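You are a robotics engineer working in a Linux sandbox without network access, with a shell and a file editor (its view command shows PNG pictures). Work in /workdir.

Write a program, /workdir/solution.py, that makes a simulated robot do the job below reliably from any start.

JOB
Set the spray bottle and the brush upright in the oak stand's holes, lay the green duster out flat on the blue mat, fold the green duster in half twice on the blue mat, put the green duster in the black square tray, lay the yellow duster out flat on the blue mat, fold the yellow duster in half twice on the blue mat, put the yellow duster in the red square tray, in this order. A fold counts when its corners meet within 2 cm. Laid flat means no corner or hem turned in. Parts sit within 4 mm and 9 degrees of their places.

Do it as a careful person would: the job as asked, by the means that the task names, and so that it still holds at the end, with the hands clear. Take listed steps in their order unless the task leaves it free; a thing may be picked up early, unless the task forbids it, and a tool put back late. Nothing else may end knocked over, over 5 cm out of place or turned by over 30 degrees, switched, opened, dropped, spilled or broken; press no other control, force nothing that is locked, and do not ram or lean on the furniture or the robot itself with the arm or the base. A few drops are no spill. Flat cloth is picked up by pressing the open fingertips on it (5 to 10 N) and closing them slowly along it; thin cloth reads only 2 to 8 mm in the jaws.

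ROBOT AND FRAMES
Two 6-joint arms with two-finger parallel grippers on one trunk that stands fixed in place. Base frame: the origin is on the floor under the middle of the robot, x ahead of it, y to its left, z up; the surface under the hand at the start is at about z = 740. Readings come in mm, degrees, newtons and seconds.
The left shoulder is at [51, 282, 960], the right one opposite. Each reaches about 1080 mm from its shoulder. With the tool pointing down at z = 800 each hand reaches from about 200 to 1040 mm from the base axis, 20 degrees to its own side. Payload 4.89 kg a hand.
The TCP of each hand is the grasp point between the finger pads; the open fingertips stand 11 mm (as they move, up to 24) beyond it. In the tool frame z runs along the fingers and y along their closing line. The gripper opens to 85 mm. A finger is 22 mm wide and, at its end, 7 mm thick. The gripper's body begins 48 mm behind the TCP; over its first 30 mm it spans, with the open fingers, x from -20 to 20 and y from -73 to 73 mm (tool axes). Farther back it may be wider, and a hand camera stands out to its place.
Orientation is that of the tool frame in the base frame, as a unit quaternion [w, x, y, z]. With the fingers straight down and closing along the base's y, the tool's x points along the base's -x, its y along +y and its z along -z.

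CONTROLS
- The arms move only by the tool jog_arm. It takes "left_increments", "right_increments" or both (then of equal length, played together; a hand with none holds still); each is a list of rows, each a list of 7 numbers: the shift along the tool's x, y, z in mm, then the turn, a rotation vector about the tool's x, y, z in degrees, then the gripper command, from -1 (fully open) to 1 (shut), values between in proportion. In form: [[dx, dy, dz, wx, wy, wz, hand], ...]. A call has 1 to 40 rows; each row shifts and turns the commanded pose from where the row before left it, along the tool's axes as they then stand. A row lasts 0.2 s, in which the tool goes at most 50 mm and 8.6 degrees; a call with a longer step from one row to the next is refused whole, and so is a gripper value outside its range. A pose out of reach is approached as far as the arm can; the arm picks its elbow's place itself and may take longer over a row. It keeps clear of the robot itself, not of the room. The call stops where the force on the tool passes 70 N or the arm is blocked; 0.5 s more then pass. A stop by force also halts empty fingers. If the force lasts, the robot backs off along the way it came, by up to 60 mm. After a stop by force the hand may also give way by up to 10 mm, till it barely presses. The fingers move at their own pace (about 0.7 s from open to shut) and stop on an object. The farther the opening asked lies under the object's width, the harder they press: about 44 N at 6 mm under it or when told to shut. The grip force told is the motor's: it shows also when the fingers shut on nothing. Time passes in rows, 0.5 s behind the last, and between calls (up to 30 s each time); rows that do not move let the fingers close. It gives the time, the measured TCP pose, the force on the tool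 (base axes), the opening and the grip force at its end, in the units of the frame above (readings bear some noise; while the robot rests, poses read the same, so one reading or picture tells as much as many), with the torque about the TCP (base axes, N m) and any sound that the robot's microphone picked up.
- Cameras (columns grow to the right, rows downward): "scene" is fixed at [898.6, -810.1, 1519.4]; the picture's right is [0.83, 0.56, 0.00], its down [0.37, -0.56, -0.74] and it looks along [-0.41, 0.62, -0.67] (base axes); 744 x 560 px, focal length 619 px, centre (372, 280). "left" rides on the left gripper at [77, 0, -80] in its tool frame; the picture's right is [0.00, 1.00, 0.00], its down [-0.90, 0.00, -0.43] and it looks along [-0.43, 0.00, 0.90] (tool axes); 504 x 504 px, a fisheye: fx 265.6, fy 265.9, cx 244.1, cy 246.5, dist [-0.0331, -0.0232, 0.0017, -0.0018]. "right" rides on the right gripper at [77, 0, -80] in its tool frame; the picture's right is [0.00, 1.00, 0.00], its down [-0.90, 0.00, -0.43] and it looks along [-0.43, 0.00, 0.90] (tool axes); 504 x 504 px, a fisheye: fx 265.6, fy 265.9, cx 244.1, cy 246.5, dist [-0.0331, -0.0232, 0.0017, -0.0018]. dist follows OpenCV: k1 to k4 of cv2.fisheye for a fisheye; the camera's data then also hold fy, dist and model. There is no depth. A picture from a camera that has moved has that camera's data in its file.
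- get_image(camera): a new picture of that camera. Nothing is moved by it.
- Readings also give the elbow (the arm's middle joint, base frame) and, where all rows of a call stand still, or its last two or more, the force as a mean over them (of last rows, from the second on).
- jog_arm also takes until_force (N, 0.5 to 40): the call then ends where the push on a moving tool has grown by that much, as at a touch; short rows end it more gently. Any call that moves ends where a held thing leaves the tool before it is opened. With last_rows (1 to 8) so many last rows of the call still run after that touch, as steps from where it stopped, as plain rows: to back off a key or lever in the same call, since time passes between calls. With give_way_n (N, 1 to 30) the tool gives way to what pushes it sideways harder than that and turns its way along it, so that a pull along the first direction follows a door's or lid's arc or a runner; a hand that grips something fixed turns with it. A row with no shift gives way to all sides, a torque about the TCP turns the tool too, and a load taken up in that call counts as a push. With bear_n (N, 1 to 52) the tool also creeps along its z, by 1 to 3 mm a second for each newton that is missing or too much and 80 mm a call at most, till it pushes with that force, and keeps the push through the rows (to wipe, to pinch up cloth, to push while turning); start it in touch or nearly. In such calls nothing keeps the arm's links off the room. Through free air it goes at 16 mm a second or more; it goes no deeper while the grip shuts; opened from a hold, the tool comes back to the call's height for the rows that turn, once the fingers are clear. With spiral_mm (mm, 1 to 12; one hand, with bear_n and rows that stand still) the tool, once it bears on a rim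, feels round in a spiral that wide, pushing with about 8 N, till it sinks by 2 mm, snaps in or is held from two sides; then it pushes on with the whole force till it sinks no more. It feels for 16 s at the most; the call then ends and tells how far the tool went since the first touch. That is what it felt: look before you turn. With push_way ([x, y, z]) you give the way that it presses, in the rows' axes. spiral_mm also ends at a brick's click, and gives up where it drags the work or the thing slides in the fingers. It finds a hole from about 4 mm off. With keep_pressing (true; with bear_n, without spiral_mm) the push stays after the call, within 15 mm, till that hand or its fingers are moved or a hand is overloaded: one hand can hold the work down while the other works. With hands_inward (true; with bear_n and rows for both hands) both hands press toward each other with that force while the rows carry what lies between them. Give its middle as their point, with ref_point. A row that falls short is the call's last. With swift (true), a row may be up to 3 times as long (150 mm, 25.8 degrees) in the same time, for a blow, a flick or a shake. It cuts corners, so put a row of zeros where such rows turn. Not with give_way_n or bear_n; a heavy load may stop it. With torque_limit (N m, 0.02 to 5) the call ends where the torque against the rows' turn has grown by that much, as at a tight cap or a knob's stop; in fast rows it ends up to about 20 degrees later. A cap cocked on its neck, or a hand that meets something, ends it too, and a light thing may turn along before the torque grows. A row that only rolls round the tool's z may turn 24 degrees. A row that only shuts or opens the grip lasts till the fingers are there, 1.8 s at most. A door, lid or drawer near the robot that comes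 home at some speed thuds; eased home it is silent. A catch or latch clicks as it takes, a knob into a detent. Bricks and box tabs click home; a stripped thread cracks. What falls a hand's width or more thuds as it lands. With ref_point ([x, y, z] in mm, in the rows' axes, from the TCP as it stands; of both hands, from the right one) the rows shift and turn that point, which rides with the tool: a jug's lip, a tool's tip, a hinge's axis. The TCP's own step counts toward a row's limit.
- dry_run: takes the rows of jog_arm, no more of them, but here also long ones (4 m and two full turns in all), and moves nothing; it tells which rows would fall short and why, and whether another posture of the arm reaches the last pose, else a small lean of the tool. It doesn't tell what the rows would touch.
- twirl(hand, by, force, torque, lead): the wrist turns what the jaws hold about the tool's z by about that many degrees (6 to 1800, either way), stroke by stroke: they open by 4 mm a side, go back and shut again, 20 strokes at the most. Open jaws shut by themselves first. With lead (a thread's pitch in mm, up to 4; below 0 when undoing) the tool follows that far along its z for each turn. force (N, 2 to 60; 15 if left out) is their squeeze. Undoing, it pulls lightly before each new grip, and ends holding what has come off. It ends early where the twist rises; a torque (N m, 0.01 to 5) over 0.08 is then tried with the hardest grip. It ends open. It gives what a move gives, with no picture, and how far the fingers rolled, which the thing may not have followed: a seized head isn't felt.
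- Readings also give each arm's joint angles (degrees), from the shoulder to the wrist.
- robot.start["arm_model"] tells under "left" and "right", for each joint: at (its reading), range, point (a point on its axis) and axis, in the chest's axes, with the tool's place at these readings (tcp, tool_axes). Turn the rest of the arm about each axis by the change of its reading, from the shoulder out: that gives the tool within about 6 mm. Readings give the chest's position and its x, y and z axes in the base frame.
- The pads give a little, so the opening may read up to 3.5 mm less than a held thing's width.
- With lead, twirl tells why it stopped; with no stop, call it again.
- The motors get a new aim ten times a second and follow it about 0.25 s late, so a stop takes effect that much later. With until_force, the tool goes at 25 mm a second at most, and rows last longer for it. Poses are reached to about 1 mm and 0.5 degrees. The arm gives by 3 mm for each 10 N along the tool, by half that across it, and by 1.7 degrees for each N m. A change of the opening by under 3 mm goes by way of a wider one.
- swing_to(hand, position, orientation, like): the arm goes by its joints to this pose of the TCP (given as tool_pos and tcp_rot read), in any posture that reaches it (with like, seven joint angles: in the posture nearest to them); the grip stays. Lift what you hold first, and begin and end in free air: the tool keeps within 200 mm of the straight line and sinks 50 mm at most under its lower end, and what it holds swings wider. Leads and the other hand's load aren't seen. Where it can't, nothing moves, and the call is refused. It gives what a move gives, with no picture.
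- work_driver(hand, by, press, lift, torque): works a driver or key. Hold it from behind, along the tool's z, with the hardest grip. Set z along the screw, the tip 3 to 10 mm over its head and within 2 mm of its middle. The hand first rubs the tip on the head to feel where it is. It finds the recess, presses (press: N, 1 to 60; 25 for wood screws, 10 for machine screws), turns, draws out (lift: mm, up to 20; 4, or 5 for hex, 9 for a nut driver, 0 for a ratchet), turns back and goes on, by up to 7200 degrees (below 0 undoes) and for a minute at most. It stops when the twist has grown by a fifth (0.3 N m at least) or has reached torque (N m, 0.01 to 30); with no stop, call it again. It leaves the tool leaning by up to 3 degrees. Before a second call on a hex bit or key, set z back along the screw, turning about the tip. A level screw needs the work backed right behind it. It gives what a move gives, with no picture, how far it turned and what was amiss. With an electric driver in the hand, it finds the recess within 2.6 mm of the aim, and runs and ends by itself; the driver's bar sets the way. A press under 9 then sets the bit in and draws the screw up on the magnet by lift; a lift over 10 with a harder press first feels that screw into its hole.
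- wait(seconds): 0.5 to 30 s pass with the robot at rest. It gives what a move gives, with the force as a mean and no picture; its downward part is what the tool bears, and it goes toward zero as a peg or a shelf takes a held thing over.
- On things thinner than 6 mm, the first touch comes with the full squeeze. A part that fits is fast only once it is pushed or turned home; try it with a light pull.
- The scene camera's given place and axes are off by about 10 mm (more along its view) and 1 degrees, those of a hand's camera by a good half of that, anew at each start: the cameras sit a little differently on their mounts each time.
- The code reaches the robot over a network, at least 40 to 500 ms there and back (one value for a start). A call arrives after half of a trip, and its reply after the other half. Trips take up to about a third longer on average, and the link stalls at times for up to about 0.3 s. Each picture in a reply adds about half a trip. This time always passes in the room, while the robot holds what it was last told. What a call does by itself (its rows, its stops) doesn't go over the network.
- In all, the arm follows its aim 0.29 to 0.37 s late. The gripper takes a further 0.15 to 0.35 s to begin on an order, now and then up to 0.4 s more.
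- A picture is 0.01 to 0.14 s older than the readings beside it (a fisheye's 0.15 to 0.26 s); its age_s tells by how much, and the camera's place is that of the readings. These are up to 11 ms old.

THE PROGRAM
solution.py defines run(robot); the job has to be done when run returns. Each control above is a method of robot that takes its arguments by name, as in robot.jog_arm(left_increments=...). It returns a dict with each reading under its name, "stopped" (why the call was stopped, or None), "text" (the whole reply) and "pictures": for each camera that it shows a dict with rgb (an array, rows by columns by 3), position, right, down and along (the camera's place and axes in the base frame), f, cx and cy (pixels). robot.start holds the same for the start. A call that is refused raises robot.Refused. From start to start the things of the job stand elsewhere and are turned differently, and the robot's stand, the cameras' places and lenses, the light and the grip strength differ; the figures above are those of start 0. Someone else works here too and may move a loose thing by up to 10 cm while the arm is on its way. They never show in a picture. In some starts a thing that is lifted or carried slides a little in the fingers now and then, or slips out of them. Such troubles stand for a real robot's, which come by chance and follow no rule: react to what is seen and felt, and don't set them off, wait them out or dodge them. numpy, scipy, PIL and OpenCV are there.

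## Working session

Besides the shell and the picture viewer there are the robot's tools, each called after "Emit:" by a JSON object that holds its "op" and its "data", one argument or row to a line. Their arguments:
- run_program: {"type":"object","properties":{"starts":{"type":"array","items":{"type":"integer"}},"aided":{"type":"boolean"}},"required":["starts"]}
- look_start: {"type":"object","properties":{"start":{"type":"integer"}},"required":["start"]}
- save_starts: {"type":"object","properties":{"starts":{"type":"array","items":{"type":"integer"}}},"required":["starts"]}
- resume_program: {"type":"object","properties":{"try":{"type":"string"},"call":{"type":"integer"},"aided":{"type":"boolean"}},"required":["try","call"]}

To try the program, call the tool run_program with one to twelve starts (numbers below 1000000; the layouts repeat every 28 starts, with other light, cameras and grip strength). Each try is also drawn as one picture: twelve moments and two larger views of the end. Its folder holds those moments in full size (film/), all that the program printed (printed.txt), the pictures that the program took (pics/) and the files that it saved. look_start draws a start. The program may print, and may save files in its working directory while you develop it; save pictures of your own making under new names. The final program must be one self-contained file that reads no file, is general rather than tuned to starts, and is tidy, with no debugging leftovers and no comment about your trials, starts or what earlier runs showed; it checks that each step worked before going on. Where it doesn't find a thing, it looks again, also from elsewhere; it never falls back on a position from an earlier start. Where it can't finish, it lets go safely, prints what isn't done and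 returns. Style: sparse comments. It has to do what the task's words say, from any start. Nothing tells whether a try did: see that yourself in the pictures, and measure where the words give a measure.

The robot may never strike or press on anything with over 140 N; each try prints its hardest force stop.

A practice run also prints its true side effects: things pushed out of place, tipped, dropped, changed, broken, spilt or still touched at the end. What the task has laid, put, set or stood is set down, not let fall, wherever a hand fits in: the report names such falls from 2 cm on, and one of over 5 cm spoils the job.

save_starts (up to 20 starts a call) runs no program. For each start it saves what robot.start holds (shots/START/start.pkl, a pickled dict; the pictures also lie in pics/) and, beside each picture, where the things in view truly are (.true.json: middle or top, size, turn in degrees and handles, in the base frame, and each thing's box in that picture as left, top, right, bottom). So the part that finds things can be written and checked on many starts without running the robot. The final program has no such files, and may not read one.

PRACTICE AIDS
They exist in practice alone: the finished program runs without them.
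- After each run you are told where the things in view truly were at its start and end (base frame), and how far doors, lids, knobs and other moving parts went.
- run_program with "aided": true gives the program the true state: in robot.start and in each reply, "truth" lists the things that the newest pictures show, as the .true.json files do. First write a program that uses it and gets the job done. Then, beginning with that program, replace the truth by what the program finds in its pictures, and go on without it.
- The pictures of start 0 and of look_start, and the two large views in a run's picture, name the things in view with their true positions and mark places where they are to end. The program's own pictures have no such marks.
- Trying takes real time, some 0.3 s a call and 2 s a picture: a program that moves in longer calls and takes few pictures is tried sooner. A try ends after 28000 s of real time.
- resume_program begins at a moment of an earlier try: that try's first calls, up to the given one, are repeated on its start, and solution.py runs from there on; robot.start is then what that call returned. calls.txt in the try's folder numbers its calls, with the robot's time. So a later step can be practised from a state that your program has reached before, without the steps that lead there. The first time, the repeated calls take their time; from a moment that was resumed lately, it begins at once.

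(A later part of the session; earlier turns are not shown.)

```bash
cd /workdir/dev; cat p5_cloth.py
```

```text
# ------------------------------------------------------------------ dusters

VIEWS = {1: (750, 240), 2: (758, 195, "right")}  # by folds: the cloth's level, the lens over it, the hand


def jaws(hand, along):
    """Fingers down and closing along that line, the camera on the hand's outer or near side."""
    liked = -45 * SIDE[hand]
    return down(liked + wrap(heading(along) - 90 - liked, 180))


def by_tips(t, R, width=0.0):
    """The TCP's place when the fingertips' lowest edge is at t."""
    return t - R[:, 2] * tip(width) + UP * 11 * abs(R[2, 0])


def reaching(hand, t, R, width=None, rows=1):
    """A waypoint for the fingertips, leaning outward where the arm is too short."""
    for a in range(0, 46, 2):
        Q = lean(R, unit(t[:2] - [60, 420 * SIDE[hand]]), a)
        if posture(hand, by_tips(t, Q), Q)[0] < STRETCH:
            break
    return way(by_tips(t, Q), Q, width, rows)


class Duster:
    """Lays out, folds and stows one duster."""

    def __init__(self, arms, bench, colour):
        self.arms, self.bench, self.colour, self.tray = arms, bench, colour, TRAYS[colour]
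        self.place = bench.mat + [0, 330]
        self.taken = {}
        self.lead = self.home = None
        self.doubted = np.zeros(2)

    def leaning(self, hand, R, tips):
        """The least lean about the closing line that gets the fingertips to those places, and what is still amiss."""
        def strain(p, Q):
            stretch, wrist = posture(hand, p, Q)
            wall = self.bench.mat[1] + WALL
            return max(stretch - STRETCH - 6, wrist[1] + 90 - wall, (p + Q @ LENS)[1] + 55 - wall, 0.0)

        options = [lean(R, unit(R[:2, 0]), a) for a in sorted(range(-35, 36, 5), key=abs)]
        strains = [max(strain(by_tips(t, Q), Q) for t in tips) for Q in options]
        return options[int(np.argmin(strains))], min(strains)

    def tips(self, hand):
        p, R = self.arms.pose(hand)
        return p - by_tips(np.zeros(3), R)

    def see(self, z=745.0, height=265.0, hand=None):
        arms, mat = self.arms, self.bench.mat
        tries = [(None, 0), (None, 0), (None, 70), (None, 140), (mat + [0, 250], 170), (None, 70), (mat - [0, 300], 170), (None, 70)]
        for where, extra in tries:
            x, y = self.place if where is None else where
            y = min(y, mat[1] + WALL - 230)
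            eye = hand or ("left" if y > mat[1] - 180 else "right")
            for pitch in range(0, 41, 4):
                lens = at([x - (height + extra) * np.tan(np.radians(pitch + 7)), y], z + height + extra)
                R = lean(down(), toward(0), pitch)
                if posture(eye, lens - R @ LENS, R)[0] < STRETCH:
                    break
            arms.park(*set(HANDS) - {eye})
            arms.rise([eye], 860)
            sheet = find_sheet(arms.look_from(eye, lens, 0, pitch, 85), self.colour, [x, y], 420, z)
            if sheet:
                centred, self.place = dist(sheet.middle, self.place) < 70, sheet.middle
                if sheet.whole and (centred or extra) and where is None:
                    return sheet
        raise Unfinished(f"the {self.colour} duster was not found")

    def scoop(self, sheet, edges, width=P['w'], depth=P['d'], z=746.0, tilt=0.0, force=7, least=2.2, shut=0.0, R0=None):
        """Pinches up hems, each given by a point and the way into the cloth. The inner finger stays put."""
        arms, high, low = self.arms, {}, {}
        arms.park(*set(HANDS) - set(edges))
        for h, (p, d) in edges.items():
            c = p + d * (depth - width / 2)
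            R, _ = self.leaning(h, lean(jaws(h, d) if R0 is None else R0, d, tilt), [at(c, z + 45), at(c, z), at(p + d * depth, z)])
            over = by_tips(at(c, z + 60), R, width)
            high[h] = [way(at((over + arms.aim[h][0]) / 2, max(arms.aim[h][0][2] - 30, over[2] + 30)), R, width),
                       way(over), way(rows=2)]
            low[h] = by_tips(at(c, z + 12), R, width)
        arms.move(high)
        for h, (p, d) in edges.items():
            view = arms.look(h)
            if dist(sheet.middle, self.doubted) > 6 and sheet.has_left(view, self.colour, p - d * 15, z):
                log('MOVED')  #D
                self.doubted = sheet.middle
                return False
            close = find_sheet(view, self.colour, p, 110, z)
            shift = np.clip((close.hem(p, d)[0] - sheet.hem(p, d)[0]) @ d, -5, 5) if close else 0
            log('HEM', h, round(shift, 1))  #D
            low[h] += at(d * shift, 0)
        arms.move({h: [way(p, rows=4), way()] for h, p in low.items()})
        arms.settle(low)
        arms.move({h: [way(rows=8)] for h in edges}, bear_n=force)
        arms.move({h: [way(arms.aim[h][0] + at(d * (width / 2 - 2), 0), width=shut, rows=6), way(rows=3)]
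                   for h, (_, d) in edges.items()}, bear_n=force)
        self.taken = {h: (self.tips(h), arms.aim[h][1], -d) for h, (_, d) in edges.items()}
        log('PINCH', [arms.width(h) for h in edges])  #D
        if min(arms.width(h) for h in edges) < least:
            self.release({h: -d for h, (_, d) in edges.items()})
            return False
        return True

    def release(self, ways, gap=14.0, lift=70.0):
        """Opens by one finger only, the one that lies in the given direction, then lifts clear."""
        plans = {}
        for h, d in ways.items():
            t, R, width = self.tips(h) + at(d * gap / 2, 0), self.arms.aim[h][1], self.arms.width(h) + gap
            plans[h] = [reaching(h, t + at(d * on, up), R, width, rows) for on, up, rows in ((0, 0, 4), (6, 25, 3), (6, lift, 3))]
        self.arms.move(plans)
        self.taken = {}

    def recover(self):
        """After a stopped move, whichever hand still has the duster lays it down."""
        arms = self.arms
        holding = [h for h in HANDS if arms.aim[h][2] + 1 < arms.width(h) < 30 and arms.aim[h][2] < 9][:1]
        for h in set(HANDS) - set(holding):
            arms.go(h, width=max(arms.width(h), 30), rows=3)
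            arms.park(h)
        for h in holding:
            if h in self.taken:
                (t, R, outward), now = self.taken[h], self.tips(h)
                top = at((t + now) / 2, max(now[2], t[2] + min(dist(t, now) / 2, 100)))
                arms.move({h: [reaching(h, top, R), reaching(h, t + UP * 8, R)]}, step=20)
                self.release({h: outward})
            else:
                self.trail(h)

    # laying out

    def near_corners(self, sheet):
        right, left = sheet.near
        along = unit(left - right)
        return {"left": sheet.hem(left - along * 22, -perp(along)), "right": sheet.hem(right + along * 22, -perp(along))}

    def out_of_reach(self, edges):
        return max(self.leaning(h, jaws(h, d), [at(p, 790), at(p + d * 26, 746)])[1] for h, (p, d) in edges.items()) > 0

    def draw_near(self, sheet):
        """The left hand draws the duster by its near hem to where both hands reach it."""
        mat, (right, left) = self.bench.mat, sheet.near
        hem, inward = (right + left) / 2, -perp(unit(left - right))
        if not self.scoop(sheet, {"left": sheet.hem(hem, inward)}):
            return
        start, R, _ = self.taken.pop("left")
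        goal = np.array([mat[0] - 165, hem[1] - min(0.3 * (hem[0] - mat[0] + 190), max(hem[1] - mat[1] - 290, 0))])
        marks = [start + at(-inward * 20, 15), at(goal + [25, 0], 765), at(goal, 753)]
        self.place = goal + [110, 0]
        self.arms.move({"left": [way(by_tips(t, Q), Q) for t, Q in zip(marks, (R, down(-90), down(-90)))]}, step=20)
        self.release({"left": toward(180)})

    def spread(self, sheet, edges):
        """Lifts the duster by two corners till it hangs, and lays it away from the robot onto the mat."""
        arms, mat = self.arms, self.bench.mat
        if not self.scoop(sheet, edges):
            return
        t, R = ({h: self.taken[h][i] for h in HANDS} for i in (0, 1))
        half, edge = dist(t["left"], t["right"]) / 2 - 1, mat[0] - self.bench.half[0]
        hem = np.array([np.clip(600, edge + 14, edge + 45), mat[1] - np.clip(mat[1] / 4, -18, 18)])
        sway = unit(hem - (t["left"] + t["right"])[:2] / 2)[1]

        def over_mat(h, dx, z):
            return reaching(h, at(hem + [dx, SIDE[h] * half - P['side'] * max(dx - 10, 0) / 214], z), down(-90 * SIDE[h]))

        arms.move({h: [way(by_tips(t[h] + [2, -SIDE[h], 40], R[h]), rows=4)] for h in HANDS})
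        self.taken, self.place = {}, hem + [125, 0]
        arms.move({h: [way(by_tips(t[h] + [30, sway * dy - SIDE[h], dz], R[h])) for dy, dz in ((60, 150), (140, 250))]
                   + [over_mat(h, -75, 990), way(rows=4)] for h in HANDS}, step=25)
        arms.move({h: [over_mat(h, dx, z) for dx, z in ((-55, 964), (10, 941), (125, 848), (193, 780), (224, 754))]
                   + [way(rows=2)] for h in HANDS}, step=15)
        self.release({h: toward(0) for h in HANDS})

    def trail(self, hand):
        """Lets the duster hang from one hand and trails it across the mat, so that a corner comes last."""
        arms, d = self.arms, unit([1, SIDE[hand]])
        start = self.bench.mat + [25 - self.bench.half[0], -125 * SIDE[hand]]
        R, t = jaws(hand, d), self.tips(hand)
        self.taken, self.place, self.lead = {}, start + d * 180, start + d * 340
        arms.move({hand: [reaching(hand, at(t, max(t[2], 900)), arms.aim[hand][1]), reaching(hand, at((t[:2] + start) / 2, 1060), R),
                          reaching(hand, at(start - d * 60, 1110), R), way(rows=5)]}, step=30)
        marks = ((-40, 1070), (40, 1020), (200, 870), (300, 780), (335, 756))
        arms.move({hand: [reaching(hand, at(start + d * s, z), R) for s, z in marks] + [way(rows=2)]}, step=20)
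        self.release({hand: d})

    def shake_out(self, sheet):
        p, d = sheet.point(sheet.rim.mean(0) if self.lead is None else self.lead)
        hand = min(HANDS, key=lambda h: posture(h, at(p, 770), down())[0])
        self.lead = None
        if self.scoop(sheet, {hand: (p, d)}, 44, 34, 750, force=8):
            self.trail(hand)
        else:
            self.lead = p

    def is_flat(self, sheet):
        return sheet.sides.min() > 246 and sheet.dent < 12.5 and sheet.blunt < 25 and sheet.area > 63500

    def is_placed(self, sheet):
        offsets = sheet.corners - self.bench.mat
        return (box_distance(offsets, *self.bench.half).max() < -3 and abs(sheet.yaw) < 10
                and sheet.corners[:, 0].max() < max(925, self.bench.mat[0] + 80))

    def lay_flat(self):
        spreads = 0
        for _ in range(P.get("tries", 20)):
            sheet = self.see()
            note("sheet", self.colour, sheet)  #D
            if self.is_flat(sheet) and self.is_placed(sheet) and (-10 < sheet.shear < 2 or spreads > 3):
                return sheet
            edges = self.near_corners(sheet)
            try:
                if not (232 < dist(*sheet.near) < 275 and sheet.area > 41000) or spreads > 2 + 3 * self.is_flat(sheet):
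                    spreads = 0
                    self.shake_out(sheet)
                    continue
                spreads, self.lead = spreads + 1, None
                if self.out_of_reach(edges):
                    self.draw_near(sheet)
                else:
                    self.spread(sheet, edges)
            except Blocked as e:
                log('BLOCKED', e)  #D
                self.recover()
        raise Unfinished(f"the {self.colour} duster does not lie flat")

    # folding

    def crease(self, hand, corner, onward, outward):
        """How far the lower hem has slid beside a hand that holds the upper one, and the crease's distance from it."""
        sheet = find_sheet(self.arms.look(hand), self.colour, corner - onward * 60, 130, 746)
        if not sheet:
            return 0.0, np.inf
        ahead, inside = (sheet.rim - corner) @ onward, (corner - sheet.rim) @ outward
        hem, back = ahead[(inside < 22) & (abs(ahead) < 40)], ahead[(abs(inside - 20) < 8) & (ahead < -85)]
        if not (len(hem) and len(back)):
            return 0.0, np.inf
        return np.percentile(hem, 95), np.percentile(hem, 95) - np.median(back)

    def carry_over(self, folds, onward, height, span, gain, tol, tilt):
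        """Carries the pinched hems over, anew till the crease is in the middle; each hand has an end, a corner and a side."""
        arms = self.arms

        def reached(h, t, R):
            for a in range(0, 46, 2):
                Q = lean(R, unit(t[:2] - [60, 420 * SIDE[h]]), a)
                if posture(h, by_tips(t, Q), Q)[0] < STRETCH + 4:
                    break
            return by_tips(t, Q), Q

        def arc(h, angles):
            start, R, _ = self.taken[h]
            start, end = start + at(onward * slid[h], 0), folds[h][0] + at(onward * (slid[h] - P['k2'] * extra), 0)
            return [way(*reached(h, start + (end - start) * (1 - np.cos(a)) / 2 + UP * (height - extra) * np.sin(a),
                                 R @ turn(rotvec(R.T @ jaws(h, onward)) * min(1, a / 2)))) for a in np.radians(angles)]

        slid, extra, first = dict.fromkeys(folds, 0.0), 0.0, 12
        for attempt in range(5):
            arms.move({h: arc(h, np.arange(first, 181, 12)) + [way(rows=2)] for h in folds})
            slides, lengths = zip(*[self.crease(h, corner, onward, outward) for h, (_, corner, outward) in folds.items()])
            miss = span - np.mean(lengths)
            log('CREASE', f'e{extra:.1f}', np.round(slides).astype(int), np.round(span - np.array(lengths), 1))  #D
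            lost = abs(miss) > 13 or np.ptp(lengths) > 13
            if not lost and abs(miss) < tol + attempt / 2:
                break
            if lost or attempt == 4:
                arms.move({h: arc(h, np.arange(168, 0, -12)) + arc(h, [4]) for h in folds})
                self.release({h: -onward for h in folds})
                return
            arms.move({h: arc(h, np.arange(168, 59, -12)) for h in folds})
            slid, extra, first = dict(zip(folds, slides)), extra + miss * gain / (1 + attempt / 2), 60
        plans, gap = {}, P['gap']
        for h in folds:
            end = self.tips(h)
            for a in np.arange(tilt, -1, -2.0):
                R = lean(jaws(h, onward), -onward, a)
                if posture(h, by_tips(end, R), R)[0] < STRETCH + 4:
                    break
            t = end + at(onward * gap / 2, gap * np.sin(np.radians(a)) / 2 + 3)
            plans[h] = [way(*reached(h, end, R), rows=4)] + [way(*reached(h, t + at(onward * on, up), R), arms.width(h) + gap, rows)
                                                             for on, up, rows in ((0, 0, 5), (15, 25, 3), (15, 70, 2))] + [way(rows=1)]
        arms.move(plans)
        if len(folds) == 2: both(arms, 'out2')  #D
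        self.taken = {}

    def fold_first(self, sheet):
        c = sheet.corners
        far, near = unit(c[2] - c[1]), unit(c[3] - c[0])
        edges = {"left": sheet.hem(c[2] - far * P['in1'], perp(far)), "right": sheet.hem(c[1] + far * P['in1'], perp(far))}
        if not self.scoop(sheet, edges, P['w1'], P['d1']):
            return
        half = dist(self.tips("left"), self.tips("right")) / 2
        middle = (c[0] + c[3]) / 2 - near * min(P['bias'], P['bias'] + 1 - sheet.shear)
        short = {h: P['short1'] + SIDE[h] * P['skew1'] + (self.tips(h)[:2] - c[1]) @ perp(far) for h in HANDS}
        folds = {h: (at(middle + near * SIDE[h] * half - perp(near) * short[h], 762), corner, near * SIDE[h])
                 for h, corner in zip(HANDS, (c[3], c[0]))}
        self.carry_over(folds, perp(near), P['arc1'], P['span1'], P['gain1'], P['tol1'], P['tilt1'])
        self.place = (c[0] + c[3]) / 2 - perp(near) * 62

    def fold_second(self, sheet):
        c = sheet.corners
        along = unit(c[1] - c[2])
        edges = {"left": sheet.hem(c[3] + perp(along) * P['in2'], along)}
        if not self.scoop(sheet, edges, P['w2'], P['d2'], 750, P['t2'], P['f2'], P['least2'], P['shut2']):
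            return
        t = self.tips("left")[:2]
        end = t + along * (2 * (sheet.centre - t) @ along - P['short2']) - perp(along) * P['pull2']
        self.carry_over({"left": (at(end, P['z2']), c[0], -perp(along))}, along, P['arc2'], P['span2'], P['gain2'], P['tol2'], P['tilt2'])
        self.place = sheet.centre + along * 62

    def smooth(self, sheet):
        """Strokes the wave that the pinch leaves in the top hem out toward the corners."""
        c = sheet.corners
        along = unit(c[0] - c[1])
        start, end = (c[0] - along * a - perp(along) * b for a, b in P['stroke'])
        R, z = jaws("right", perp(along)), P['zs']
        self.arms.move({"right": [way(by_tips(at(start, 810), R), R, 0), way(rows=2)]})
        self.arms.move({"right": [way(by_tips(at(p, h), R), rows=n) for p, h, n in ((start, z, 5), (end, z, 8), (end, 810, 4))]})

    # stowing

    def find_tray(self):
        for view in self.bench.survey():
            tray = find_tray(view, self.tray, self.bench.mat + [0, -350], 400)
            if tray:
                tray = find_tray(self.arms.look_from("right", at(tray[0] - [25, 0], 1000)), self.tray, tray[0], 220)
            if tray:
                self.home = tray
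                return
        raise Unfinished(f"the {self.tray} tray was not found")

    def stow(self, sheet):
        """Lifts the packet by its spine and trails it into the tray, open end first."""
        arms, c, tray = self.arms, sheet.corners, self.home
        c, flip = np.roll(c, P['edge'], 0), 180 * (P['edge'] == 2)
        spine, end = (c[2] + c[3]) / 2, (c[0] + c[1]) / 2
        along, length = unit(end - spine), dist(end, spine)
        if not self.scoop(sheet, {"right": sheet.hem(spine, along)}, P['w3'], P['d3'], 758, P['t3'], P['f3'], 8, P['shut3'], down(heading(along) + 90 + flip)):
            return
        t, R, _ = self.taken["right"]
        plan = [way(by_tips(t + at(along * d, z), R)) for d, z in ((10, 40), (50, 130))]
        for _ in range(3):
            out = toward(tray[1] - 90 + flip)
            goal = tray[0] - out * (length / 2 - P['d3'] + P['back3'])
            marks = [at(goal + out * d, z) for d, z in P['lay3']]
            R, _ = self.leaning("right", down(tray[1]), marks)
            arms.move({"right": plan + [way(by_tips(marks[0], R), R), way(rows=2)]}, step=15)
            seen, plan = find_tray(arms.look("right"), self.tray, tray[0], 260, self.colour), []
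            log('TRAY', tray, seen)  #D
            if not seen or dist(seen[0], tray[0]) < 10:
                break
            tray = seen
        self.taken, self.place, self.home = {}, tray[0], tray
        arms.move({"right": [way(by_tips(m, R)) for m in marks[1:]] + [way(rows=2)]}, step=15)
        if P['press3']:
            arms.go("right", rows=6, bear_n=P['press3'])
        self.release({"right": -out}, P['gap3'], 100)

    # the whole course

    def is_folded(self, sheet, folds):
        ends, edges = sheet.sides[::2], sheet.sides[1::2]
        if folds == 1:
            return 110 < ends.min() and ends.max() < 139 and edges.min() > 244 and 31000 < sheet.area < 35000
        return 110 < sheet.sides.min() and sheet.sides.max() < 148 and 15000 < sheet.area < 19800

    def is_stowed(self, sheet):
        return box_distance(local(sheet.rim, *self.home), 85, 85).max() < 2

    def finish(self):
        """Looks after every step, and goes on from the state that the duster is really in."""
        folds, sheet = 0, None
        for _ in range(14):
            try:
                if folds == 0:
                    self.fold_first(self.lay_flat())
                elif folds == 1:
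                    self.fold_second(sheet)
                else:
                    self.stow(sheet)
            except Blocked as e:
                log('BLOCKED', e)  #D
                self.recover()
            stowing = folds == 2
            if folds == 1:
                self.find_tray()
            for folds in {0: (1, 0), 1: (2, 1, 0), 2: (2, 0)}[folds]:
                if folds:
                    sheet = self.see(*VIEWS[folds])
                    note('stow' if stowing else f'fold{folds}', self.colour, sheet)  #D
                    if self.is_folded(sheet, folds):
                        break
            if folds == 2: above(self.arms, sheet.corners[int(stowing and P['edge'] == 1)], self.colour[0] + (' tray' if stowing else ' mat'), sheet.yaw + 70 * (stowing and P['edge'] == 1))  #D
            if folds == 2 and not stowing and P.get('zs'):  #D
                self.smooth(sheet); above(self.arms, sheet.corners[0], f"smooth {P['zs']}", sheet.yaw)  #D
                sheet = self.see(*VIEWS[2]); note('smooth', self.colour, sheet)  #D
            if stowing and P.get('once'): return  #D
            if stowing and folds == 2 and self.is_stowed(sheet):
                return
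        raise Unfinished(f"the {self.colour} duster did not get folded and stowed")
```

```bash
cd /workdir/dev; cat p4_items.py; cat cl.sh obl.py top.py
```

```text
# ------------------------------------------------------------ the work place

class Bench:
    """The mat's place, found together with the cameras' mounts."""

    def __init__(self, arms):
        self.arms = arms
        arms.park("right")
        for lens in ([600, 80, 1120], [720, -60, 1120], [720, 220, 1120], [500, 80, 1200]):
            first = arms.look_from("left", lens)
            rim = mat_rim(first)
            if len(rim) > 100:
                break
        else:
            raise Unfinished("the blue mat was not found")
        middle = np.array(cv2.minAreaRect(np.float32(first.hit(rim, MAT)))[0])
        views = {"left": [first], "right": []}
        for shift in (0, 30):
            for h in HANDS:
                s = SIDE[h]
                arms.park(*set(HANDS) - {h})
                for dx, dy, z, yaw, pitch in ((-120, 60, 1080, 0, 0), (-60, 60, 960, -90, 0), (-60, -30, 1020, 70, -15)):
                    views[h].append(arms.look_from(h, at(middle + [dx, (dy + shift) * s], z + shift), yaw * s, pitch))
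            fit = calibrate(views)
            if fit:
                break
        else:
            raise Unfinished("the cameras could not be calibrated on the mat")
        arms.mount, self.mat, self.half = fit[:3]
        arms.tint = {h: np.median([v.tint for v in views[h]], 0) for h in HANDS}

    def survey(self):
        """Views of the table to the right of the mat, from ever other places."""
        self.arms.park("left")
        self.arms.rise(["right"], 900)
        for dx, dy, z in ((-130, -430, 1130), (0, -480, 1100), (-150, -300, 1100), (-200, -560, 1080), (40, -280, 1060)):
            yield self.arms.look_from("right", at(self.mat + [dx, dy], z))


# ------------------------------------------------------- bottle and brush

def hole_place(stand, item):
    return stand[0] + toward(stand[1]) * item["hole"]


def room(p, R, width, posts, held=0.0):
    """The gripper's least distance from upright things, each given as place and top."""
    points = p + np.vstack(gripper_parts(width)) @ R.T
    gaps = [60.0]
    for xy, top in posts:
        gaps.append(np.maximum(np.linalg.norm(points[:, :2] - xy, axis=1) - 16, points[:, 2] - top).min())
        if held:
            gaps.append(max(dist(p[:2], xy) - 32, p[2] - held - top))
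    return min(gaps)


def best_grasp(xy, z, hover, width, pitch, posts):
    """Worth and orientation of the best grasp with that pitch."""
    outward = heading(xy - [60, -420])
    best = (-1e9, down())
    for yaw in outward + np.arange(-100, 101, 10):
        R = lean(down(yaw), toward(yaw), pitch)
        over = max(posture("right", at(xy, h), R)[0] for h in (z, hover)) - STRETCH
        worth = min(room(at(xy, z), R, width, posts), 18) - abs(yaw - outward) / 25 - 2 * max(over, 0)
        best = max(best, (worth, R), key=lambda b: b[0])
    return best


class Hold:
    """Watches a gripped item: how far it has slid down, by its stripes between the fingers."""

    def __init__(self, arms, item):
        self.arms, self.item = arms, item
        self.width, self.slide = arms.width("right"), 0.0
        self.first = self.stripes(arms.look("right"), np.zeros(1))[0]

    def stripes(self, view, slides):
        p = self.arms.pose("right")[0]
        front = unit(view.pos[:2] - p[:2])
        heights = np.arange(self.item["height"] - 55, self.item["height"], 0.5) - self.item["grip"]
        lines = [p + at(front * 12 + perp(front) * s, 0) + (heights - slides[:, None])[..., None] * UP for s in (-2, 0, 2)]
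        shades = np.log(view.sample(np.array(lines)).mean(0) + 0.05).reshape(len(slides), -1)
        shades -= shades.mean(1, keepdims=True)
        return shades / (np.linalg.norm(shades, axis=1, keepdims=True) + 1e-9)

    def check(self):
        view, slides = self.arms.look("right"), np.arange(0.0, 55.0)
        likeness = self.stripes(view, slides) @ self.first
        if likeness.max() > 0.6:
            self.slide = slides[np.argmax(likeness)]
        log('HOLD', self.slide, round(float(likeness.max()), 2), self.arms.width("right"))  #D
        return view

    def lost(self):
        return self.arms.width("right") < 8

    def firm(self):
        return self.slide < 12 and abs(self.arms.width("right") - self.width) < 3

    def foot(self):
        return self.arms.pose("right")[0][2] - self.item["grip"] - self.slide


def leg(a, b, step):
    """Poses from one pose to another, at most a step apart."""
    (p, R), (q, Q) = a, b
    n = max(1, int(np.ceil(dist(p, q) / step)))
    return [(p + (q - p) * t, R @ turn(rotvec(R.T @ Q) * t)) for t in np.arange(1, n + 1) / n]


class Seating:
    """Sets the bottle and the brush into the stand with the right hand."""

    def __init__(self, arms, bench):
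        self.arms, self.bench = arms, bench
        self.stand, self.spots, self.trays = None, {}, {}
        self.done = []

    def spot(self, view, name, near, reach):
        item = ITEMS[name]
        for c in find_tops(view, item, near, reach, TABLE + item["top"]):
            behind = view.pos[:2] + (c - view.pos[:2]) * (view.pos[2] - STAND_TOP) / (view.pos[2] - TABLE - item["top"])
            if name == "brush" and min(dist(behind, hole_place(self.stand, i)) for i in ITEMS.values()) < 14:
                continue
            if self.off_stand(c) > 0:
                return c
        return None

    def off_stand(self, p):
        return box_distance(local(p[:2], *self.stand), 55, 30)

    def on_bare_table(self, p):
        gaps = [box_distance(local(p[:2], *tray), 85, 85) for tray in self.trays.values() if tray]
        return min(gaps + [self.off_stand(p)]) > 20

    def find(self, name):
        middle, names = self.bench.mat + [0, -400], [n for n in ITEMS if n not in self.done]
        self.stand, self.spots, self.trays = None, {}, {}
        for view in self.bench.survey():
            self.stand = self.stand or find_stand(view, middle, 380)
            self.trays = {c: self.trays.get(c) or find_tray(view, c, middle, 380) for c in TRAYS.values()}
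            for n in names:
                if self.stand and self.spots.get(n) is None:
                    self.spots[n] = self.spot(view, n, middle, 380)
            if self.stand and all(self.spots[n] is not None for n in names):
                break
        if not self.stand or self.spots[name] is None:
            raise Unfinished(f"the {name if self.stand else 'oak stand'} was not found")

    def posts(self, name):
        spots = {**self.spots, **{n: hole_place(self.stand, ITEMS[n]) for n in self.done}}
        return [(xy, HOLE_FLOOR + ITEMS[n]["height"]) for n, xy in spots.items() if n != name and xy is not None]

    def plan(self, name):
        item, posts = ITEMS[name], self.posts(name)
        z, best = TABLE + item["grip"], (-1e9,)
        for pitch in (0, 6, 12, 18, 24):
            pick = best_grasp(self.spots[name], z, TABLE + item["height"] + 36, 2 * item["body"] + 22, pitch, posts)
            put = best_grasp(hole_place(self.stand, item), z + 8, z + 48, 2 * item["body"] + 14, pitch, posts)
            best = max(best, (min(pick[0], put[0]) - pitch / 3, pick[1], pitch), key=lambda b: b[0])
        return best[1:]

    def pick(self, name):
        """Grasps the item; gives the pitch of the grasp."""
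        arms, item = self.arms, ITEMS[name]
        opening, hover = 2 * item["body"] + 22, TABLE + item["height"] + 36
        view = arms.look_from("right", at(self.spots[name] - [20, 0], 985))
        for close in (False, True, True, True):
            seen = self.spot(view, name, self.spots[name], 130)
            if seen is None:
                return None
            moved, self.spots[name] = dist(seen, self.spots[name]), seen
            if close and moved < 4:
                break
            R, pitch = self.plan(name)
            arms.move({"right": [way(at(seen, max(hover, 880)), R, opening), way(at(seen, hover)), way(rows=2)]})
            view = arms.look("right")
        else:
            return None
        goal = arms.aim["right"][0] * [1, 1, 0] + UP * (TABLE + item["grip"])
        if arms.go("right", goal, step=15, until_force=5):
            return None
        arms.settle({"right": (goal[:2] + seen) / 2})
        arms.move({"right": [way(width=2 * item["body"] - 2, rows=4), way(width=0), way(rows=1)]})
        return pitch if arms.width("right") > item["body"] else None

    def route(self, name, pitch):
        """Poses a short way apart: low over the table, so that nothing can fall far, then up beside the stand."""
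        item, posts = ITEMS[name], self.posts(name)
        (p0, R0, _), hole = self.arms.aim["right"], hole_place(self.stand, item)
        low, hover, high = (z + item["grip"] for z in (TRAY_RIM + 5, STAND_TOP + 12, TABLE + 115))
        R = best_grasp(hole, HOLE_FLOOR + item["grip"], hover, 2 * item["body"] + 14, pitch, posts)[1]
        corner = np.min([p0[:2], hole, self.bench.mat - [190, 560]], 0)

        def cost(marks):
            total = 0
            for a, b in zip(marks, marks[1:]):
                poses = leg(a, b, 18)
                for p, Q in poses:
                    foot = p[2] - item["grip"]
                    gap = min(room(p, Q, 32, posts, item["grip"]), max(self.off_stand(p) - 16, foot - STAND_TOP))
                    risk = 3 * max(12 - gap, 0) + 2 * max(posture("right", p, Q)[0] - STRETCH, 0) + max(0, *(corner - p[:2])) / 4
                    risk += (foot - TRAY_RIM) / 10 + 4 * (not self.on_bare_table(p))
                    total += (1 + risk) * dist(a[0], b[0]) / len(poses)
            return total

        ring = [hole + toward(a) * r for a in np.arange(0, 360, 30) + self.stand[1] for r in (60, 75, 95, 115)]
        ends = [[(at(s, low), R), (at(s, hover), R), (at(hole, hover), R)] for s in ring if 28 < self.off_stand(s) < 48]
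        ends = sorted(ends, key=lambda e: cost(e) + dist(e[0][0], p0))[:4]
        vias = [xy + toward(a) * r for xy, _ in posts + [self.stand] for r in (65, 100) for a in range(0, 360, 30)]
        routes = [[(at(p0, high), R0), (at(hole, high), R), (at(hole, hover), R)]]
        for end in ends:
            routes.append([(at(p0, low), R0)] + end)
            routes += [[(at(p0, low), R0), (at(v, low), R0 @ turn(rotvec(R0.T @ R) / 2))] + end for v in vias]
        marks = min(([(p0, R0)] + r for r in routes), key=cost)
        return [pose for a, b in zip(marks, marks[1:]) for pose in leg(a, b, 60 if b[0][2] == low else 35)]

    def set_down(self, hold):
        self.arms.go("right", self.arms.aim["right"][0] - UP * (hold.foot() - TABLE + 8), step=5, until_force=4)

    def carry(self, hold, poses):
        """Goes pose by pose, as much higher as the item has slid; a poorly held item is set down."""
        for p, R in poses:
            try:
                self.arms.move({"right": [way(p + UP * hold.slide, R, rows=3), way(rows=1)]}, step=25)
            except Blocked as e:
                log('BLOCKED', e)  #D
                self.arms.go("right", rows=3)
            slide, view = hold.slide, hold.check()
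            if hold.lost():
                return None
            if not hold.firm() and self.on_bare_table(self.arms.pose("right")[0]):
                return self.set_down(hold)
            if hold.slide > slide + 3:
                self.arms.go("right", self.arms.aim["right"][0] + UP * (hold.slide - slide), rows=3)
                view = hold.check()
        return view

    def insert(self, name, pitch):
        arms, item = self.arms, ITEMS[name]
        hold, poses = Hold(arms, item), self.route(name, pitch)
        back = poses[::-1]
        for _ in range(4):
            view = self.carry(hold, poses)
            if view is None:
                return
            self.stand = find_stand(view, self.stand[0], 170) or self.stand
            hole, (p, R) = hole_place(self.stand, item), poses[-1]
            if dist(hole, p[:2]) > 8:
                R = best_grasp(hole, HOLE_FLOOR + item["grip"], p[2], 2 * item["body"] + 14, pitch, self.posts(name))[1]
                poses = leg(poses[-1], (at(hole, p[2]), R), 35)
                continue
            arms.settle({"right": hole})
            arms.go("right", arms.aim["right"][0] - UP * (hold.foot() - HOLE_FLOOR + 12), step=5, until_force=5)
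            hold.check()
            if hold.foot() > HOLE_FLOOR + 8:
                arms.go("right", rows=4, bear_n=10, spiral_mm=6, push_way=(-UP @ R).tolist())
                hold.check()
            if hold.lost() or hold.foot() < STAND_TOP - 10:
                return
            poses = [(at(hole, p[2]), R)]
        free = next(i for i, (p, _) in enumerate(back) if self.on_bare_table(p) or i == len(back) - 1)
        if self.carry(hold, back[:free + 1]):
            self.set_down(hold)

    def seated(self, name):
        """Looks from beside the stand whether the top is where a seated item's would be."""
        item = ITEMS[name]
        side = toward(180 + wrap(self.stand[1] - 90, 180))
        for shift in (side * 70, -side * 55):
            view = self.arms.look_from("right", at(hole_place(self.stand, item) + shift, 990))
            self.stand = find_stand(view, self.stand[0], 170) or self.stand
            hole = hole_place(self.stand, item)
            if any(dist(c, hole) < 5.5 for c in find_tops(view, item, hole, 50, HOLE_FLOOR + item["top"])):
                return True
        return False

    def seat(self, name):
        arms = self.arms
        for _ in range(6):
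            self.find(name)
            pitch = self.pick(name)
            if pitch is not None:
                self.insert(name, pitch)
            arms.move({"right": [way(width=2 * ITEMS[name]["body"] + 14, rows=3), way(rows=2)]})
            arms.rise(["right"], 890)
            arms.go("right", width=85)
            if pitch is not None and self.seated(name):
                self.done.append(name)
                return
        raise Unfinished(f"the {name} did not go into its hole")


for d in /workdir/runs/$1; do echo "== ${d##*_start}"; grep -hE "^(CREASE|NOTE|PINCH|HEM|MOVED|BLOCKED|FAIL)" $d/log.txt | sed -E 's/NOTE sheet (.).* area ([0-9]+)[0-9]{3} .*shear (\S*).*/\1\2s\3/; s/ c \[\[.*sides//; s/size.*area ([0-9]+)[0-9]{2}/A\1/; s/dent.*//; s/CREASE //; s/HEM (.)[a-z]* /h/; s/PINCH /p/; s/NOTE //; s/ (green|yellow)//; s/\.([] ])/\1/g; s/([0-9]{3})\.[0-9]/\1/g; s/  +/ /g; s/\[ /[/g; s/ \]/]/g; s/, /,/' | grep -vE "${2:-^h}" | tr '\n' '|' | sed -E 's/\|(stow [^|]*)\|/ \1\n/g'; done
from sheets import *
import json
ims = []; S = 200; reach = 40
def boost(rgb):
    g = rgb.sum(2); cl = coloured(rgb, 'green') | coloured(rgb, 'yellow'); ref = np.median(g[cl]) if cl.any() else 1
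    k = np.clip(1 + 1.5 * (g / ref - 1), 0.05, 1.6) * ref / (g + 1e-6)
    return np.uint8(np.clip(np.where(cl[..., None], rgb * k[..., None] * 1.35 / ref, rgb), 0, 1) ** .8 * 255)
for d in sorted(glob.glob('/workdir/runs/' + sys.argv[1])):
    for n, l in entries(d, 'TOP|OBL'):
        c = np.array(json.loads(l[l.index('[['):]))[0]; v = load(d, n)
        sg = np.array([-1 if 'tray' in l and len(sys.argv) > 3 else 1, 1])
        if l[0] == 'T':
            im = Image.fromarray(boost(Chart(v, c + sg * 10, reach, 756, 2 * reach / S).rgb[:S, :S]).transpose(1, 0, 2)[::-1, ::-1].copy())
        else:
            o = at(c + sg * 8, 757); z = unit(o - v.pos); x = unit(np.cross(z, UP)); y = np.cross(z, x); m = np.linspace(-reach, reach, S)
            im = Image.fromarray(boost(v.sample(o + m[None, :, None] * x + m[:, None, None] * y)))
        D = ImageDraw.Draw(im)
        for i in range(0, S, 25): D.line((i, S - 4, i, S), fill='black'); D.line((0, i, 4, i), fill='black')
        D.text((6, 2), d.split('_')[-1][5:] + ' ' + l[4:l.index('[[')], fill=(255, 0, 255)); ims.append(im)
tile(ims, int(sys.argv[2]))
from sheets import *
import json
ims = []; S = 200; reach = 40
for d in sorted(glob.glob('/workdir/runs/' + sys.argv[1])):
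    for n, l in entries(d, 'TOP'):
        m = np.array(json.loads(l[l.index('[['):])); v = load(d, n); c = m[0] + ([12, 12] if len(m) > 1 else [0, 0])
        ch = Chart(v, c, reach, 756, 2 * reach / S); rgb = ch.rgb[:S, :S]
        g = rgb.sum(2); cl = coloured(rgb, 'green') | coloured(rgb, 'yellow'); ref = np.median(g[cl]) if cl.any() else 1
        k = np.clip(1 + 2.2 * (g / ref - 1), 0.05, 1.6) * ref / (g + 1e-6)
        rgb = np.where(cl[..., None], rgb * k[..., None] * 1.35 / ref, rgb)
        im = Image.fromarray(np.uint8(np.clip(rgb, 0, 1) ** .8 * 255).transpose(1, 0, 2)[::-1, ::-1].copy()); D = ImageDraw.Draw(im)
        px = lambda p: (S / 2 - (p[1] - c[1]) * S / 2 / reach, S / 2 - (p[0] - c[0]) * S / 2 / reach)
        for p, col in zip(m[1:], ('red', 'cyan')):
            x, y = px(p); D.ellipse((x - 2, y - 2, x + 2, y + 2), fill=col)
        for i in range(0, S, 25): D.line((i, S - 4, i, S), fill='black'); D.line((0, i, 4, i), fill='black')
        D.text((6, 2), d.split('_')[-1][5:] + ' ' + l[4:l.index('[[')], fill=(255, 0, 255)); ims.append(im)
tile(ims, int(sys.argv[2]))
```

```bash
cd /workdir/runs; ls | tail -30 | tr '\n' ' '; echo; grep -nE "^#(11[5-9]|12[0-9]|13[0-9]) |NOTE sheet y" 030_start0/log.txt | cut -c1-260 | head -40; ls 030_start0/film; cat ../dev/sheets.py ../dev/cor.py
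```

```text
026_start19 026_start7 027_start11 027_start14 027_start15 027_start17 027_start20 027_start4 028_start28 028_start29 028_start30 028_start31 028_start32 028_start33 028_start34 028_start35 028_start36 028_start37 029_start16 029_start2 029_start24 029_start4 030_start0 030_start14 030_start25 030_start26 031_start17 031_start18 031_start5 031_start8 
133:NOTE sheet yellow c [[728, 250], [875, 253], [882, 505], [705, 516]] sides [147.  252.6 177.8 267. ] size [178.3 299.4] area 46063 dent 8.3 blunt 41 shear -9 None
141:#115 t=218.8 rise:519<see:884<lay_flat:1027<finish:1186  | l [714.0, 489.1, 858.6] F[0.1, -0.7, 0.7] w36.3  
142:#116 t=222.1 look_from:513<see:885<lay_flat:1027<finish:1186  | l [841.2, 385.3, 926.6] F[-0.9, 0.6, 0.5] w84.8  
143:#117 PIC left look_from:514<see:885<lay_flat:1027<finish:1186
144:NOTE sheet yellow c [[727, 251], [874, 252], [882, 506], [704, 516]] sides [146.5 254.1 177.8 266. ] size [178.5 300.5] area 46085 dent 8.1 blunt 41 shear -9 None
145:#118 t=228.1 scoop:903<spread:977<lay_flat:1041<finish:1186  | l [713.7, 489.1, 829.1] F[0.3, 0.3, 0.2] w36.0 | r [723.5, 280.8, 829.3] F[0.0, -0.1, 0.3] w36.4  
146:#119 PIC left scoop:905<spread:977<lay_flat:1041<finish:1186
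148:#120 PIC right scoop:905<spread:977<lay_flat:1041<finish:1186
150:#121 t=230.1 scoop:914<spread:977<lay_flat:1041<finish:1186  | l [714.9, 490.1, 781.7] F[-0.5, -0.7, 0.2] w36.0 | r [728.3, 280.4, 782.0] F[1.1, -0.3, -0.3] w36.4  
151:#122 t=231.2 settle:501<scoop:915<spread:977<lay_flat:1041  | l [715.5, 489.6, 781.6] F[-1.2, 0.1, 0.3] w36.0 | r [727.8, 281.4, 782.3] F[0.5, -0.4, -0.2] w36.4  
152:#123 t=232.4 settle:501<scoop:915<spread:977<lay_flat:1041  | l [715.7, 487.6, 781.5] F[-0.4, -0.4, 0.8] w36.0 | r [727.0, 280.9, 782.2] F[0.1, 0.2, 0.0] w36.4  
153:#124 t=233.5 settle:501<scoop:915<spread:977<lay_flat:1041  | l [715.5, 489.8, 781.2] F[0.9, -0.2, 0.5] w36.0  
154:#125 t=234.6 settle:501<scoop:915<spread:977<lay_flat:1041  | l [715.4, 487.9, 781.3] F[0.0, 1.3, -0.2] w36.0  
155:#126 t=237.0 scoop:916<spread:977<lay_flat:1041<finish:1186 {'bear_n': 7} | l [715.8, 490.8, 766.4] F[0.0, -1.6, 6.3] w36.3 | r [726.9, 288.2, 768.0] F[-0.4, -1.3, 5.8] w36.4  
156:#127 t=239.5 scoop:917<spread:977<lay_flat:1041<finish:1186 {'bear_n': 7} | l [731.9, 492.1, 768.2] F[-0.2, -0.2, 5.4] w3.8 | r [741.9, 290.6, 769.0] F[-2.4, -1.0, 6.6] w5.9  
158:#128 t=241.7 spread:987<lay_flat:1041<finish:1186  | l [733.5, 490.8, 805.2] F[-0.6, -1.0, -0.3] w3.8 | r [740.6, 289.1, 804.2] F[0.6, 0.1, 0.2] w3.6  
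159:#129 t=249.1 spread:989<lay_flat:1041<finish:1186  | l [396.1, 130.9, 1010.4] F[-0.2, -0.6, 0.4] w3.8 | r [395.4, -65.3, 1011.6] F[-0.1, 1.0, -0.1] w3.6  
160:#130 t=255.8 spread:991<lay_flat:1041<finish:1186  | l [695.0, 130.3, 777.8] F[0.3, -0.6, 1.2] w3.8 | r [694.3, -63.9, 776.9] F[-0.6, 0.8, 3.1] w3.5  
161:#131 t=258.6 release:932<spread:993<lay_flat:1041<finish:1186  | l [707.6, 130.4, 846.1] F[-0.5, -0.6, 0.7] w17.8 | r [706.2, -64.2, 843.7] F[0.0, -0.3, 0.1] w17.6  
162:#132 t=259.5 rise:519<park:523<see:883<lay_flat:1027  | r [706.0, -64.1, 888.3] F[0.4, -0.5, 0.6] w17.6  
163:#133 t=262.7 park:525<see:883<lay_flat:1027<finish:1186  | r [399.0, -520.5, 996.7] F[0.2, -0.6, 0.5] w85.3  
164:#134 t=263.6 rise:519<see:884<lay_flat:1027<finish:1186  | l [708.3, 131.4, 859.1] F[-0.1, -0.7, -0.4] w17.8  
165:#135 t=267.0 look_from:513<see:885<lay_flat:1027<finish:1186  | l [638.8, 32.8, 930.0] F[-0.6, -0.2, 0.4] w85.3  
166:#136 PIC left look_from:514<see:885<lay_flat:1027<finish:1186
167:#137 t=270.1 park:525<see:883<lay_flat:1027<finish:1186  | l [429.5, 401.5, 997.8] F[1.3, -0.2, -0.1] w85.3  
168:#138 t=273.2 look_from:513<see:885<lay_flat:1027<finish:1186  | r [641.7, -160.1, 929.8] F[0.2, -0.8, 1.0] w85.3  
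169:#139 PIC right look_from:514<see:885<lay_flat:1027<finish:1186
170:NOTE sheet yellow c [[551, -300], [747, -179], [614, 19], [514, -279]] sides [230.  238.7 315.   42.5] size [265.7 244.3] area 35036 dent 43.0 blunt 61 shear 75 None
188:NOTE sheet yellow c [[516, -282], [603, -285], [691, -80], [606, 22]] sides [ 86.5 222.9 132.6 317.1] size [196.6 327.2] area 35515 dent 39.5 blunt 208 shear -22 None
195:NOTE sheet yellow c [[509, -281], [599, -284], [726, -145], [604, 23]] sides [ 89.5 188.3 207.4 318.5] size [198.2 327.9] area 35427 dent 36.2 blunt 214 shear -29 None
214:NOTE sheet yellow c [[432, -55], [683, 20], [699, 174], [425, -46]] sides [262.4 154.9 351.8  12.2] size [352.2 153.3] area 31137 dent 2.5 blunt 75 shear 162 None
231:NOTE sheet yellow c [[406, 67], [710, -95], [703, -55], [424, 98]] sides [344.6  40.8 317.9  36.3] size [359.1 168.7] area 30534 dent 3.5 blunt 215 shear -107 None
250:NOTE sheet yellow c [[394, -1], [709, 168], [692, 179], [388, 11]] sides [357.6  20.2 347.3  14.2] size [360.5 140.9] area 30352 dent 3.5 blunt 186 shear -96 None
270:NOTE sheet yellow c [[391, -5], [700, 169], [683, 180], [382, 7]] sides [354.2  19.8 347.1  15.8] size [358.2 143.3] area 30389 dent 0.8 blunt 181 shear -106 None
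290:NOTE sheet yellow c [[413, -30], [720, 169], [698, 183], [414, 1]] sides [366.3  26.2 337.4  31.5] size [370.  141.7] area 32504 dent -0.1 blunt 48 shear 48 None
312:NOTE sheet yellow c [[405, 107], [697, -92], [715, -46], [415, 114]] sides [353.6  48.9 339.7  12. ] size [360.4 131.2] area 27914 dent 15.5 blunt 84 shear -26 None
327:NOTE sheet yellow c [[477, 12], [562, -87], [717, 161], [713, 163]] sides [130.8 292.2   4.  280.6] size [311.1 141.4] area 29466 dent 5.2 blunt 30 shear -5 None
344:NOTE sheet yellow c [[481, 74], [709, -84], [715, 62], [483, 84]] sides [277.5 146.5 233.3  10.5] size [257.5 163.2] area 24777 dent 8.4 blunt 62 shear -79 None
359:NOTE sheet yellow c [[473, -63], [632, -41], [706, 188], [480, 177]] sides [160.5 240.3 226.7 240.1] size [231.8 268.5] area 44223 dent 8.2 blunt 43 shear 49 None
381:NOTE sheet yellow c [[472, -102], [726, -103], [726, 148], [470, 157]] sides [254.  251.  256.7 259.5] size [265. 267.] area 65644 dent 6.4 blunt 17 shear -6 None
00_0s.png
01_29s.png
02_70s.png
03_100s.png
04_130s.png
05_170s.png
06_249s.png
07_313s.png
08_393s.png
09_490s.png
10_679s.png
11_797s.png
import sys, glob, pickle, os, re
from PIL import Image, ImageDraw
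exec(open('/workdir/dev/p1_base.py').read() + open('/workdir/dev/p2_vision.py').read())
def load(d, n):
    m = pickle.load(open(f'{d}/v{n:03d}.pkl', 'rb'))
    fs = sorted(f for f in glob.glob(d + '/pics/*.png') if not os.path.basename(f).startswith('000'))
    ns = [int(l.split()[0][1:]) for l in open(d + '/log.txt') if ' PIC ' in l]
    rgb = np.array(Image.open(fs[ns.index(n)]).convert('RGB'))
    v = View(dict(m['pic'], rgb=rgb), m['mount'], m['tint']); v.hide(*m['pose'], min(m['w'], 85)); v.meta = m
    return v
def entries(d, pat):
    last = None
    for l in open(d + '/log.txt'):
        if ' PIC ' in l: last = int(l.split()[0][1:])
        if re.match(pat, l): yield last, l
def tile(ims, cols, out='m'):
    S = ims[0].size; M = Image.new('RGB', (S[0] * cols, S[1] * ((len(ims) + cols - 1) // cols)))
    for i, im in enumerate(ims): M.paste(im, (S[0] * (i % cols), S[1] * (i // cols)))
    M.save(f'/workdir/v/{out}.png')
if __name__ == '__main__':
    # sheets.py runs pattern reach z cols [size]
    ims = []; reach, z, cols = map(int, sys.argv[3:6]); S = int(sys.argv[6]) if len(sys.argv) > 6 else 310
    for d in sorted(glob.glob('/workdir/runs/' + sys.argv[1])):
        for n, l in entries(d, sys.argv[2]):
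            v = load(d, n)
            if l.startswith('PEEK'):
                xy = np.array([float(x) for x in re.findall(r'\[(.*?)\]', l)[0].split()]); u = v.pixel(at(xy, 755)).astype(int)
                im = Image.fromarray(np.uint8(np.clip(v.rgb * 330, 0, 255))).crop((u[0] - reach, u[1] - reach, u[0] + reach, u[1] + reach)).resize((S, S), Image.LANCZOS)
            else:
                c = np.array(eval(re.search(r' c (\[\[.*?\]\])', l).group(1))).mean(0)
                ch = Chart(v, c, reach, z, 2 * reach / S); im = Image.fromarray(np.uint8(np.clip(ch.rgb * 300, 0, 255))[:S, :S].transpose(1, 0, 2)[::-1, ::-1].copy())
            ImageDraw.Draw(im).text((3, 3), f'{d.split("_")[-1]} #{n} ' + ' '.join(l.split()[1:3]), fill=(255, 0, 255)); ims.append(im)
    tile(ims, cols)
from sheets import *
ims = []; S = 200; reach = 50
for d in sorted(glob.glob('/workdir/runs/' + sys.argv[1])):
  for h in HANDS:
    c = None
    for n, l in entries(d, 'NOTE sheet|' + sys.argv[2]):
        if l.startswith('NOTE'): c = np.array(eval(re.search(r' c (\[\[.*?\]\])', l).group(1))); continue
        v = load(d, n)
        if v.meta['hand'] != h: continue
        m = c[3 if h == 'left' else 0]; cc = m + [15, -15 * SIDE[h]]
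        ch = Chart(v, cc, reach, 746, 2 * reach / S); rgb = ch.rgb[:S, :S]
        g = rgb.sum(2); cl = coloured(rgb, 'green') | coloured(rgb, 'yellow'); ref = np.median(g[cl]) if cl.any() else 1
        k = np.clip(1 + 1.6 * (g / ref - 1), 0.1, 1.6) * ref / (g + 1e-6)
        rgb = np.where(cl[..., None], rgb * k[..., None] * 1.35 / ref, rgb)
        im = Image.fromarray(np.uint8(np.clip(rgb, 0, 1) ** .8 * 255).transpose(1, 0, 2)[::-1, ::-1].copy()); D = ImageDraw.Draw(im)
        px = lambda p: (S / 2 - (p[1] - cc[1]) * S / 2 / reach, S / 2 - (p[0] - cc[0]) * S / 2 / reach)
        x, y = px(m); D.ellipse((x - 2, y - 2, x + 2, y + 2), fill='red')
        for i in range(0, S, 20): D.line((i, S - 4, i, S), fill='black'); D.line((0, i, 4, i), fill='black')
        D.text((6, 2), d.split('_')[-1][5:] + f' #{n} ' + ' '.join(l.split()[1:3]), fill=(255, 0, 255)); ims.append(im)
tile(ims, int(sys.argv[3]))
```

```bash
cd /workdir/dev; for r in '028*' '029*' '030*' '031*'; do for d in /workdir/runs/$r; do echo -n "${d##*/}: "; grep -hE "^NOTE sheet|shake_out|draw_near|^MOVED|^BLOCKED" $d/log.txt | awk '/^NOTE/{a=$0; sub(/.* area /,"",a); split(a,b," "); printf "%s%d ", substr($3,1,1), b[1]/1000; s=0; next} /shake_out/{if(!s) printf "S "; s=1} /draw_near/{if(!s) printf "D "; s=1} /^MOVED/{printf "M "} /^BLOCKED/{printf "B "}'; echo; done; done
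```

```text
028_start28: 
028_start29: g49 g66 y45 D y63 y65 y65 
028_start30: g49 g66 y45 M y45 y56 y65 y65 
028_start31: 
028_start32: g48 g65 y45 D y62 y64 
028_start33: g48 g66 g20 S g20 S g21 S g26 S g50 S g36 S g30 S g31 S g38 S g27 S g28 S g36 S g36 S g34 S g27 S B g27 S B g20 S B g22 S B g19 S B g17 S B 
028_start34: 
028_start35: g49 g66 y45 D y63 y65 
028_start36: g49 g66 y46 D y63 y65 
028_start37: 
029_start16: g48 g66 y45 D y63 y65 
029_start2: g49 g66 y45 M y45 y57 y65 y65 B y65 y66 
029_start24: g49 g65 y45 M y45 y55 y64 y64 y64 y64 y65 
029_start4: g49 g66 y45 D y63 y65 
030_start0: g49 g66 y46 M y46 y35 S y35 S M y35 S y31 S y30 S y30 S y30 S y32 S y27 S y29 S y24 S y44 y65 
030_start14: g49 g66 y45 M y46 y54 y65 y66 y65 
030_start25: g48 g66 y45 M y45 y64 y64 
030_start26: g49 g65 y45 M y45 y55 y66 y65 
031_start17: g49 g66 y45 D y62 y65 
031_start18: g49 g65 y45 D y62 y65 
031_start5: g48 g65 y45 M y45 y54 y65 y65 
031_start8: g48 g66 y45 D y61 y65 y65 
```

```bash
cd /workdir/dev; python3 cor.py '031*' 'SHOT out2' 8; sh cl.sh '031*' '^h|^p|^[gy][0-9]|smooth'
```

```text
== 17
e0.0 [-4 -4] [4.5 -1.6]|fold1 [120 264 129 257] A331 |e0.0 [2] [-0.7]|fold2 [125 138 127 134] A172  stow [138 124 140 131] A183 
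e0.0 [1 -1] [2.5 12.1]|e7.3 [1 0] [-1.5 3.4]|fold1 [121 267 125 250] A329 |e0.0 [0] [-0.1]|fold2 [131 126 133 119] A169  stow [120 129 133 134] A174 
== 18
e0.0 [-8 -2] [10.4 11.6]|e11.0 [-7 -2] [-0.6 6.6]|e13.0 [-7 -3] [-0.5 5.5]|fold1 [127 269 124 252] A327 |e0.0 [-1] [8]|e4.8 [-1] [-1.9]|fold2 [126 132 131 134] A174  stow [132 137 133 135] A183 
e0.0 [-3 -2] [3.5 9.5]|e6.5 [-3 -2] [0 3]|fold1 [123 269 126 257] A326 |e0.0 [-5] [4.5]|e2.7 [-3] [1.5]|fold2 [125 134 130 133] A174  stow [135 122 124 135] A178 
== 5
e0.0 [-6 -7] [2.5 1.5]|e2.0 [-7 -5] [0.5 -2.5]|fold1 [124 265 124 253] A331 |e0.0 [5] [7.9]|e4.8 [5] [6.2]|e7.2 [5] [-0.1]|fold2 [127 131 130 130] A172  stow [130 136 137 134] A183 
MOVED|e0.0 [-3 -2] [3.5 2.3]|e2.9 [-3 0] [1.5 0.3]|fold1 [125 268 126 255] A326 |e0.0 [-1] [2]|fold2 [128 133 132 131] A173  stow [139 123 132 133] A180 
== 8
e0.0 [-10 -2] [5.5 -0.5]|e2.5 [-8 -2] [1.5 -4.5]|fold1 [119 269 120 268] A334 |e0.0 [1] [-3.7]|e-2.2 [6] [-5]|e-4.2 [10] [-6]|e-6.0 [18] [-13]|e-9.1 [28] [-14]|fold2 [115 256 124 246] A303 |fold1 [118 265 129 258] A329 |e0.0 [0] [-9.1]|e-5.5 [-1] [-3.1]|fold2 [127 138 127 133] A172  stow [140 123 139 132] A183 
e0.0 [-2 0] [11 -inf]|fold1 [245 245 247 250] A625 |e0.0 [2 -1] [2.5 0.4]|fold1 [123 270 129 254] A326 |e0.0 [-1] [2.6]|fold2 [127 136 129 129] A171  stow [129 123 131 131] A172 
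```

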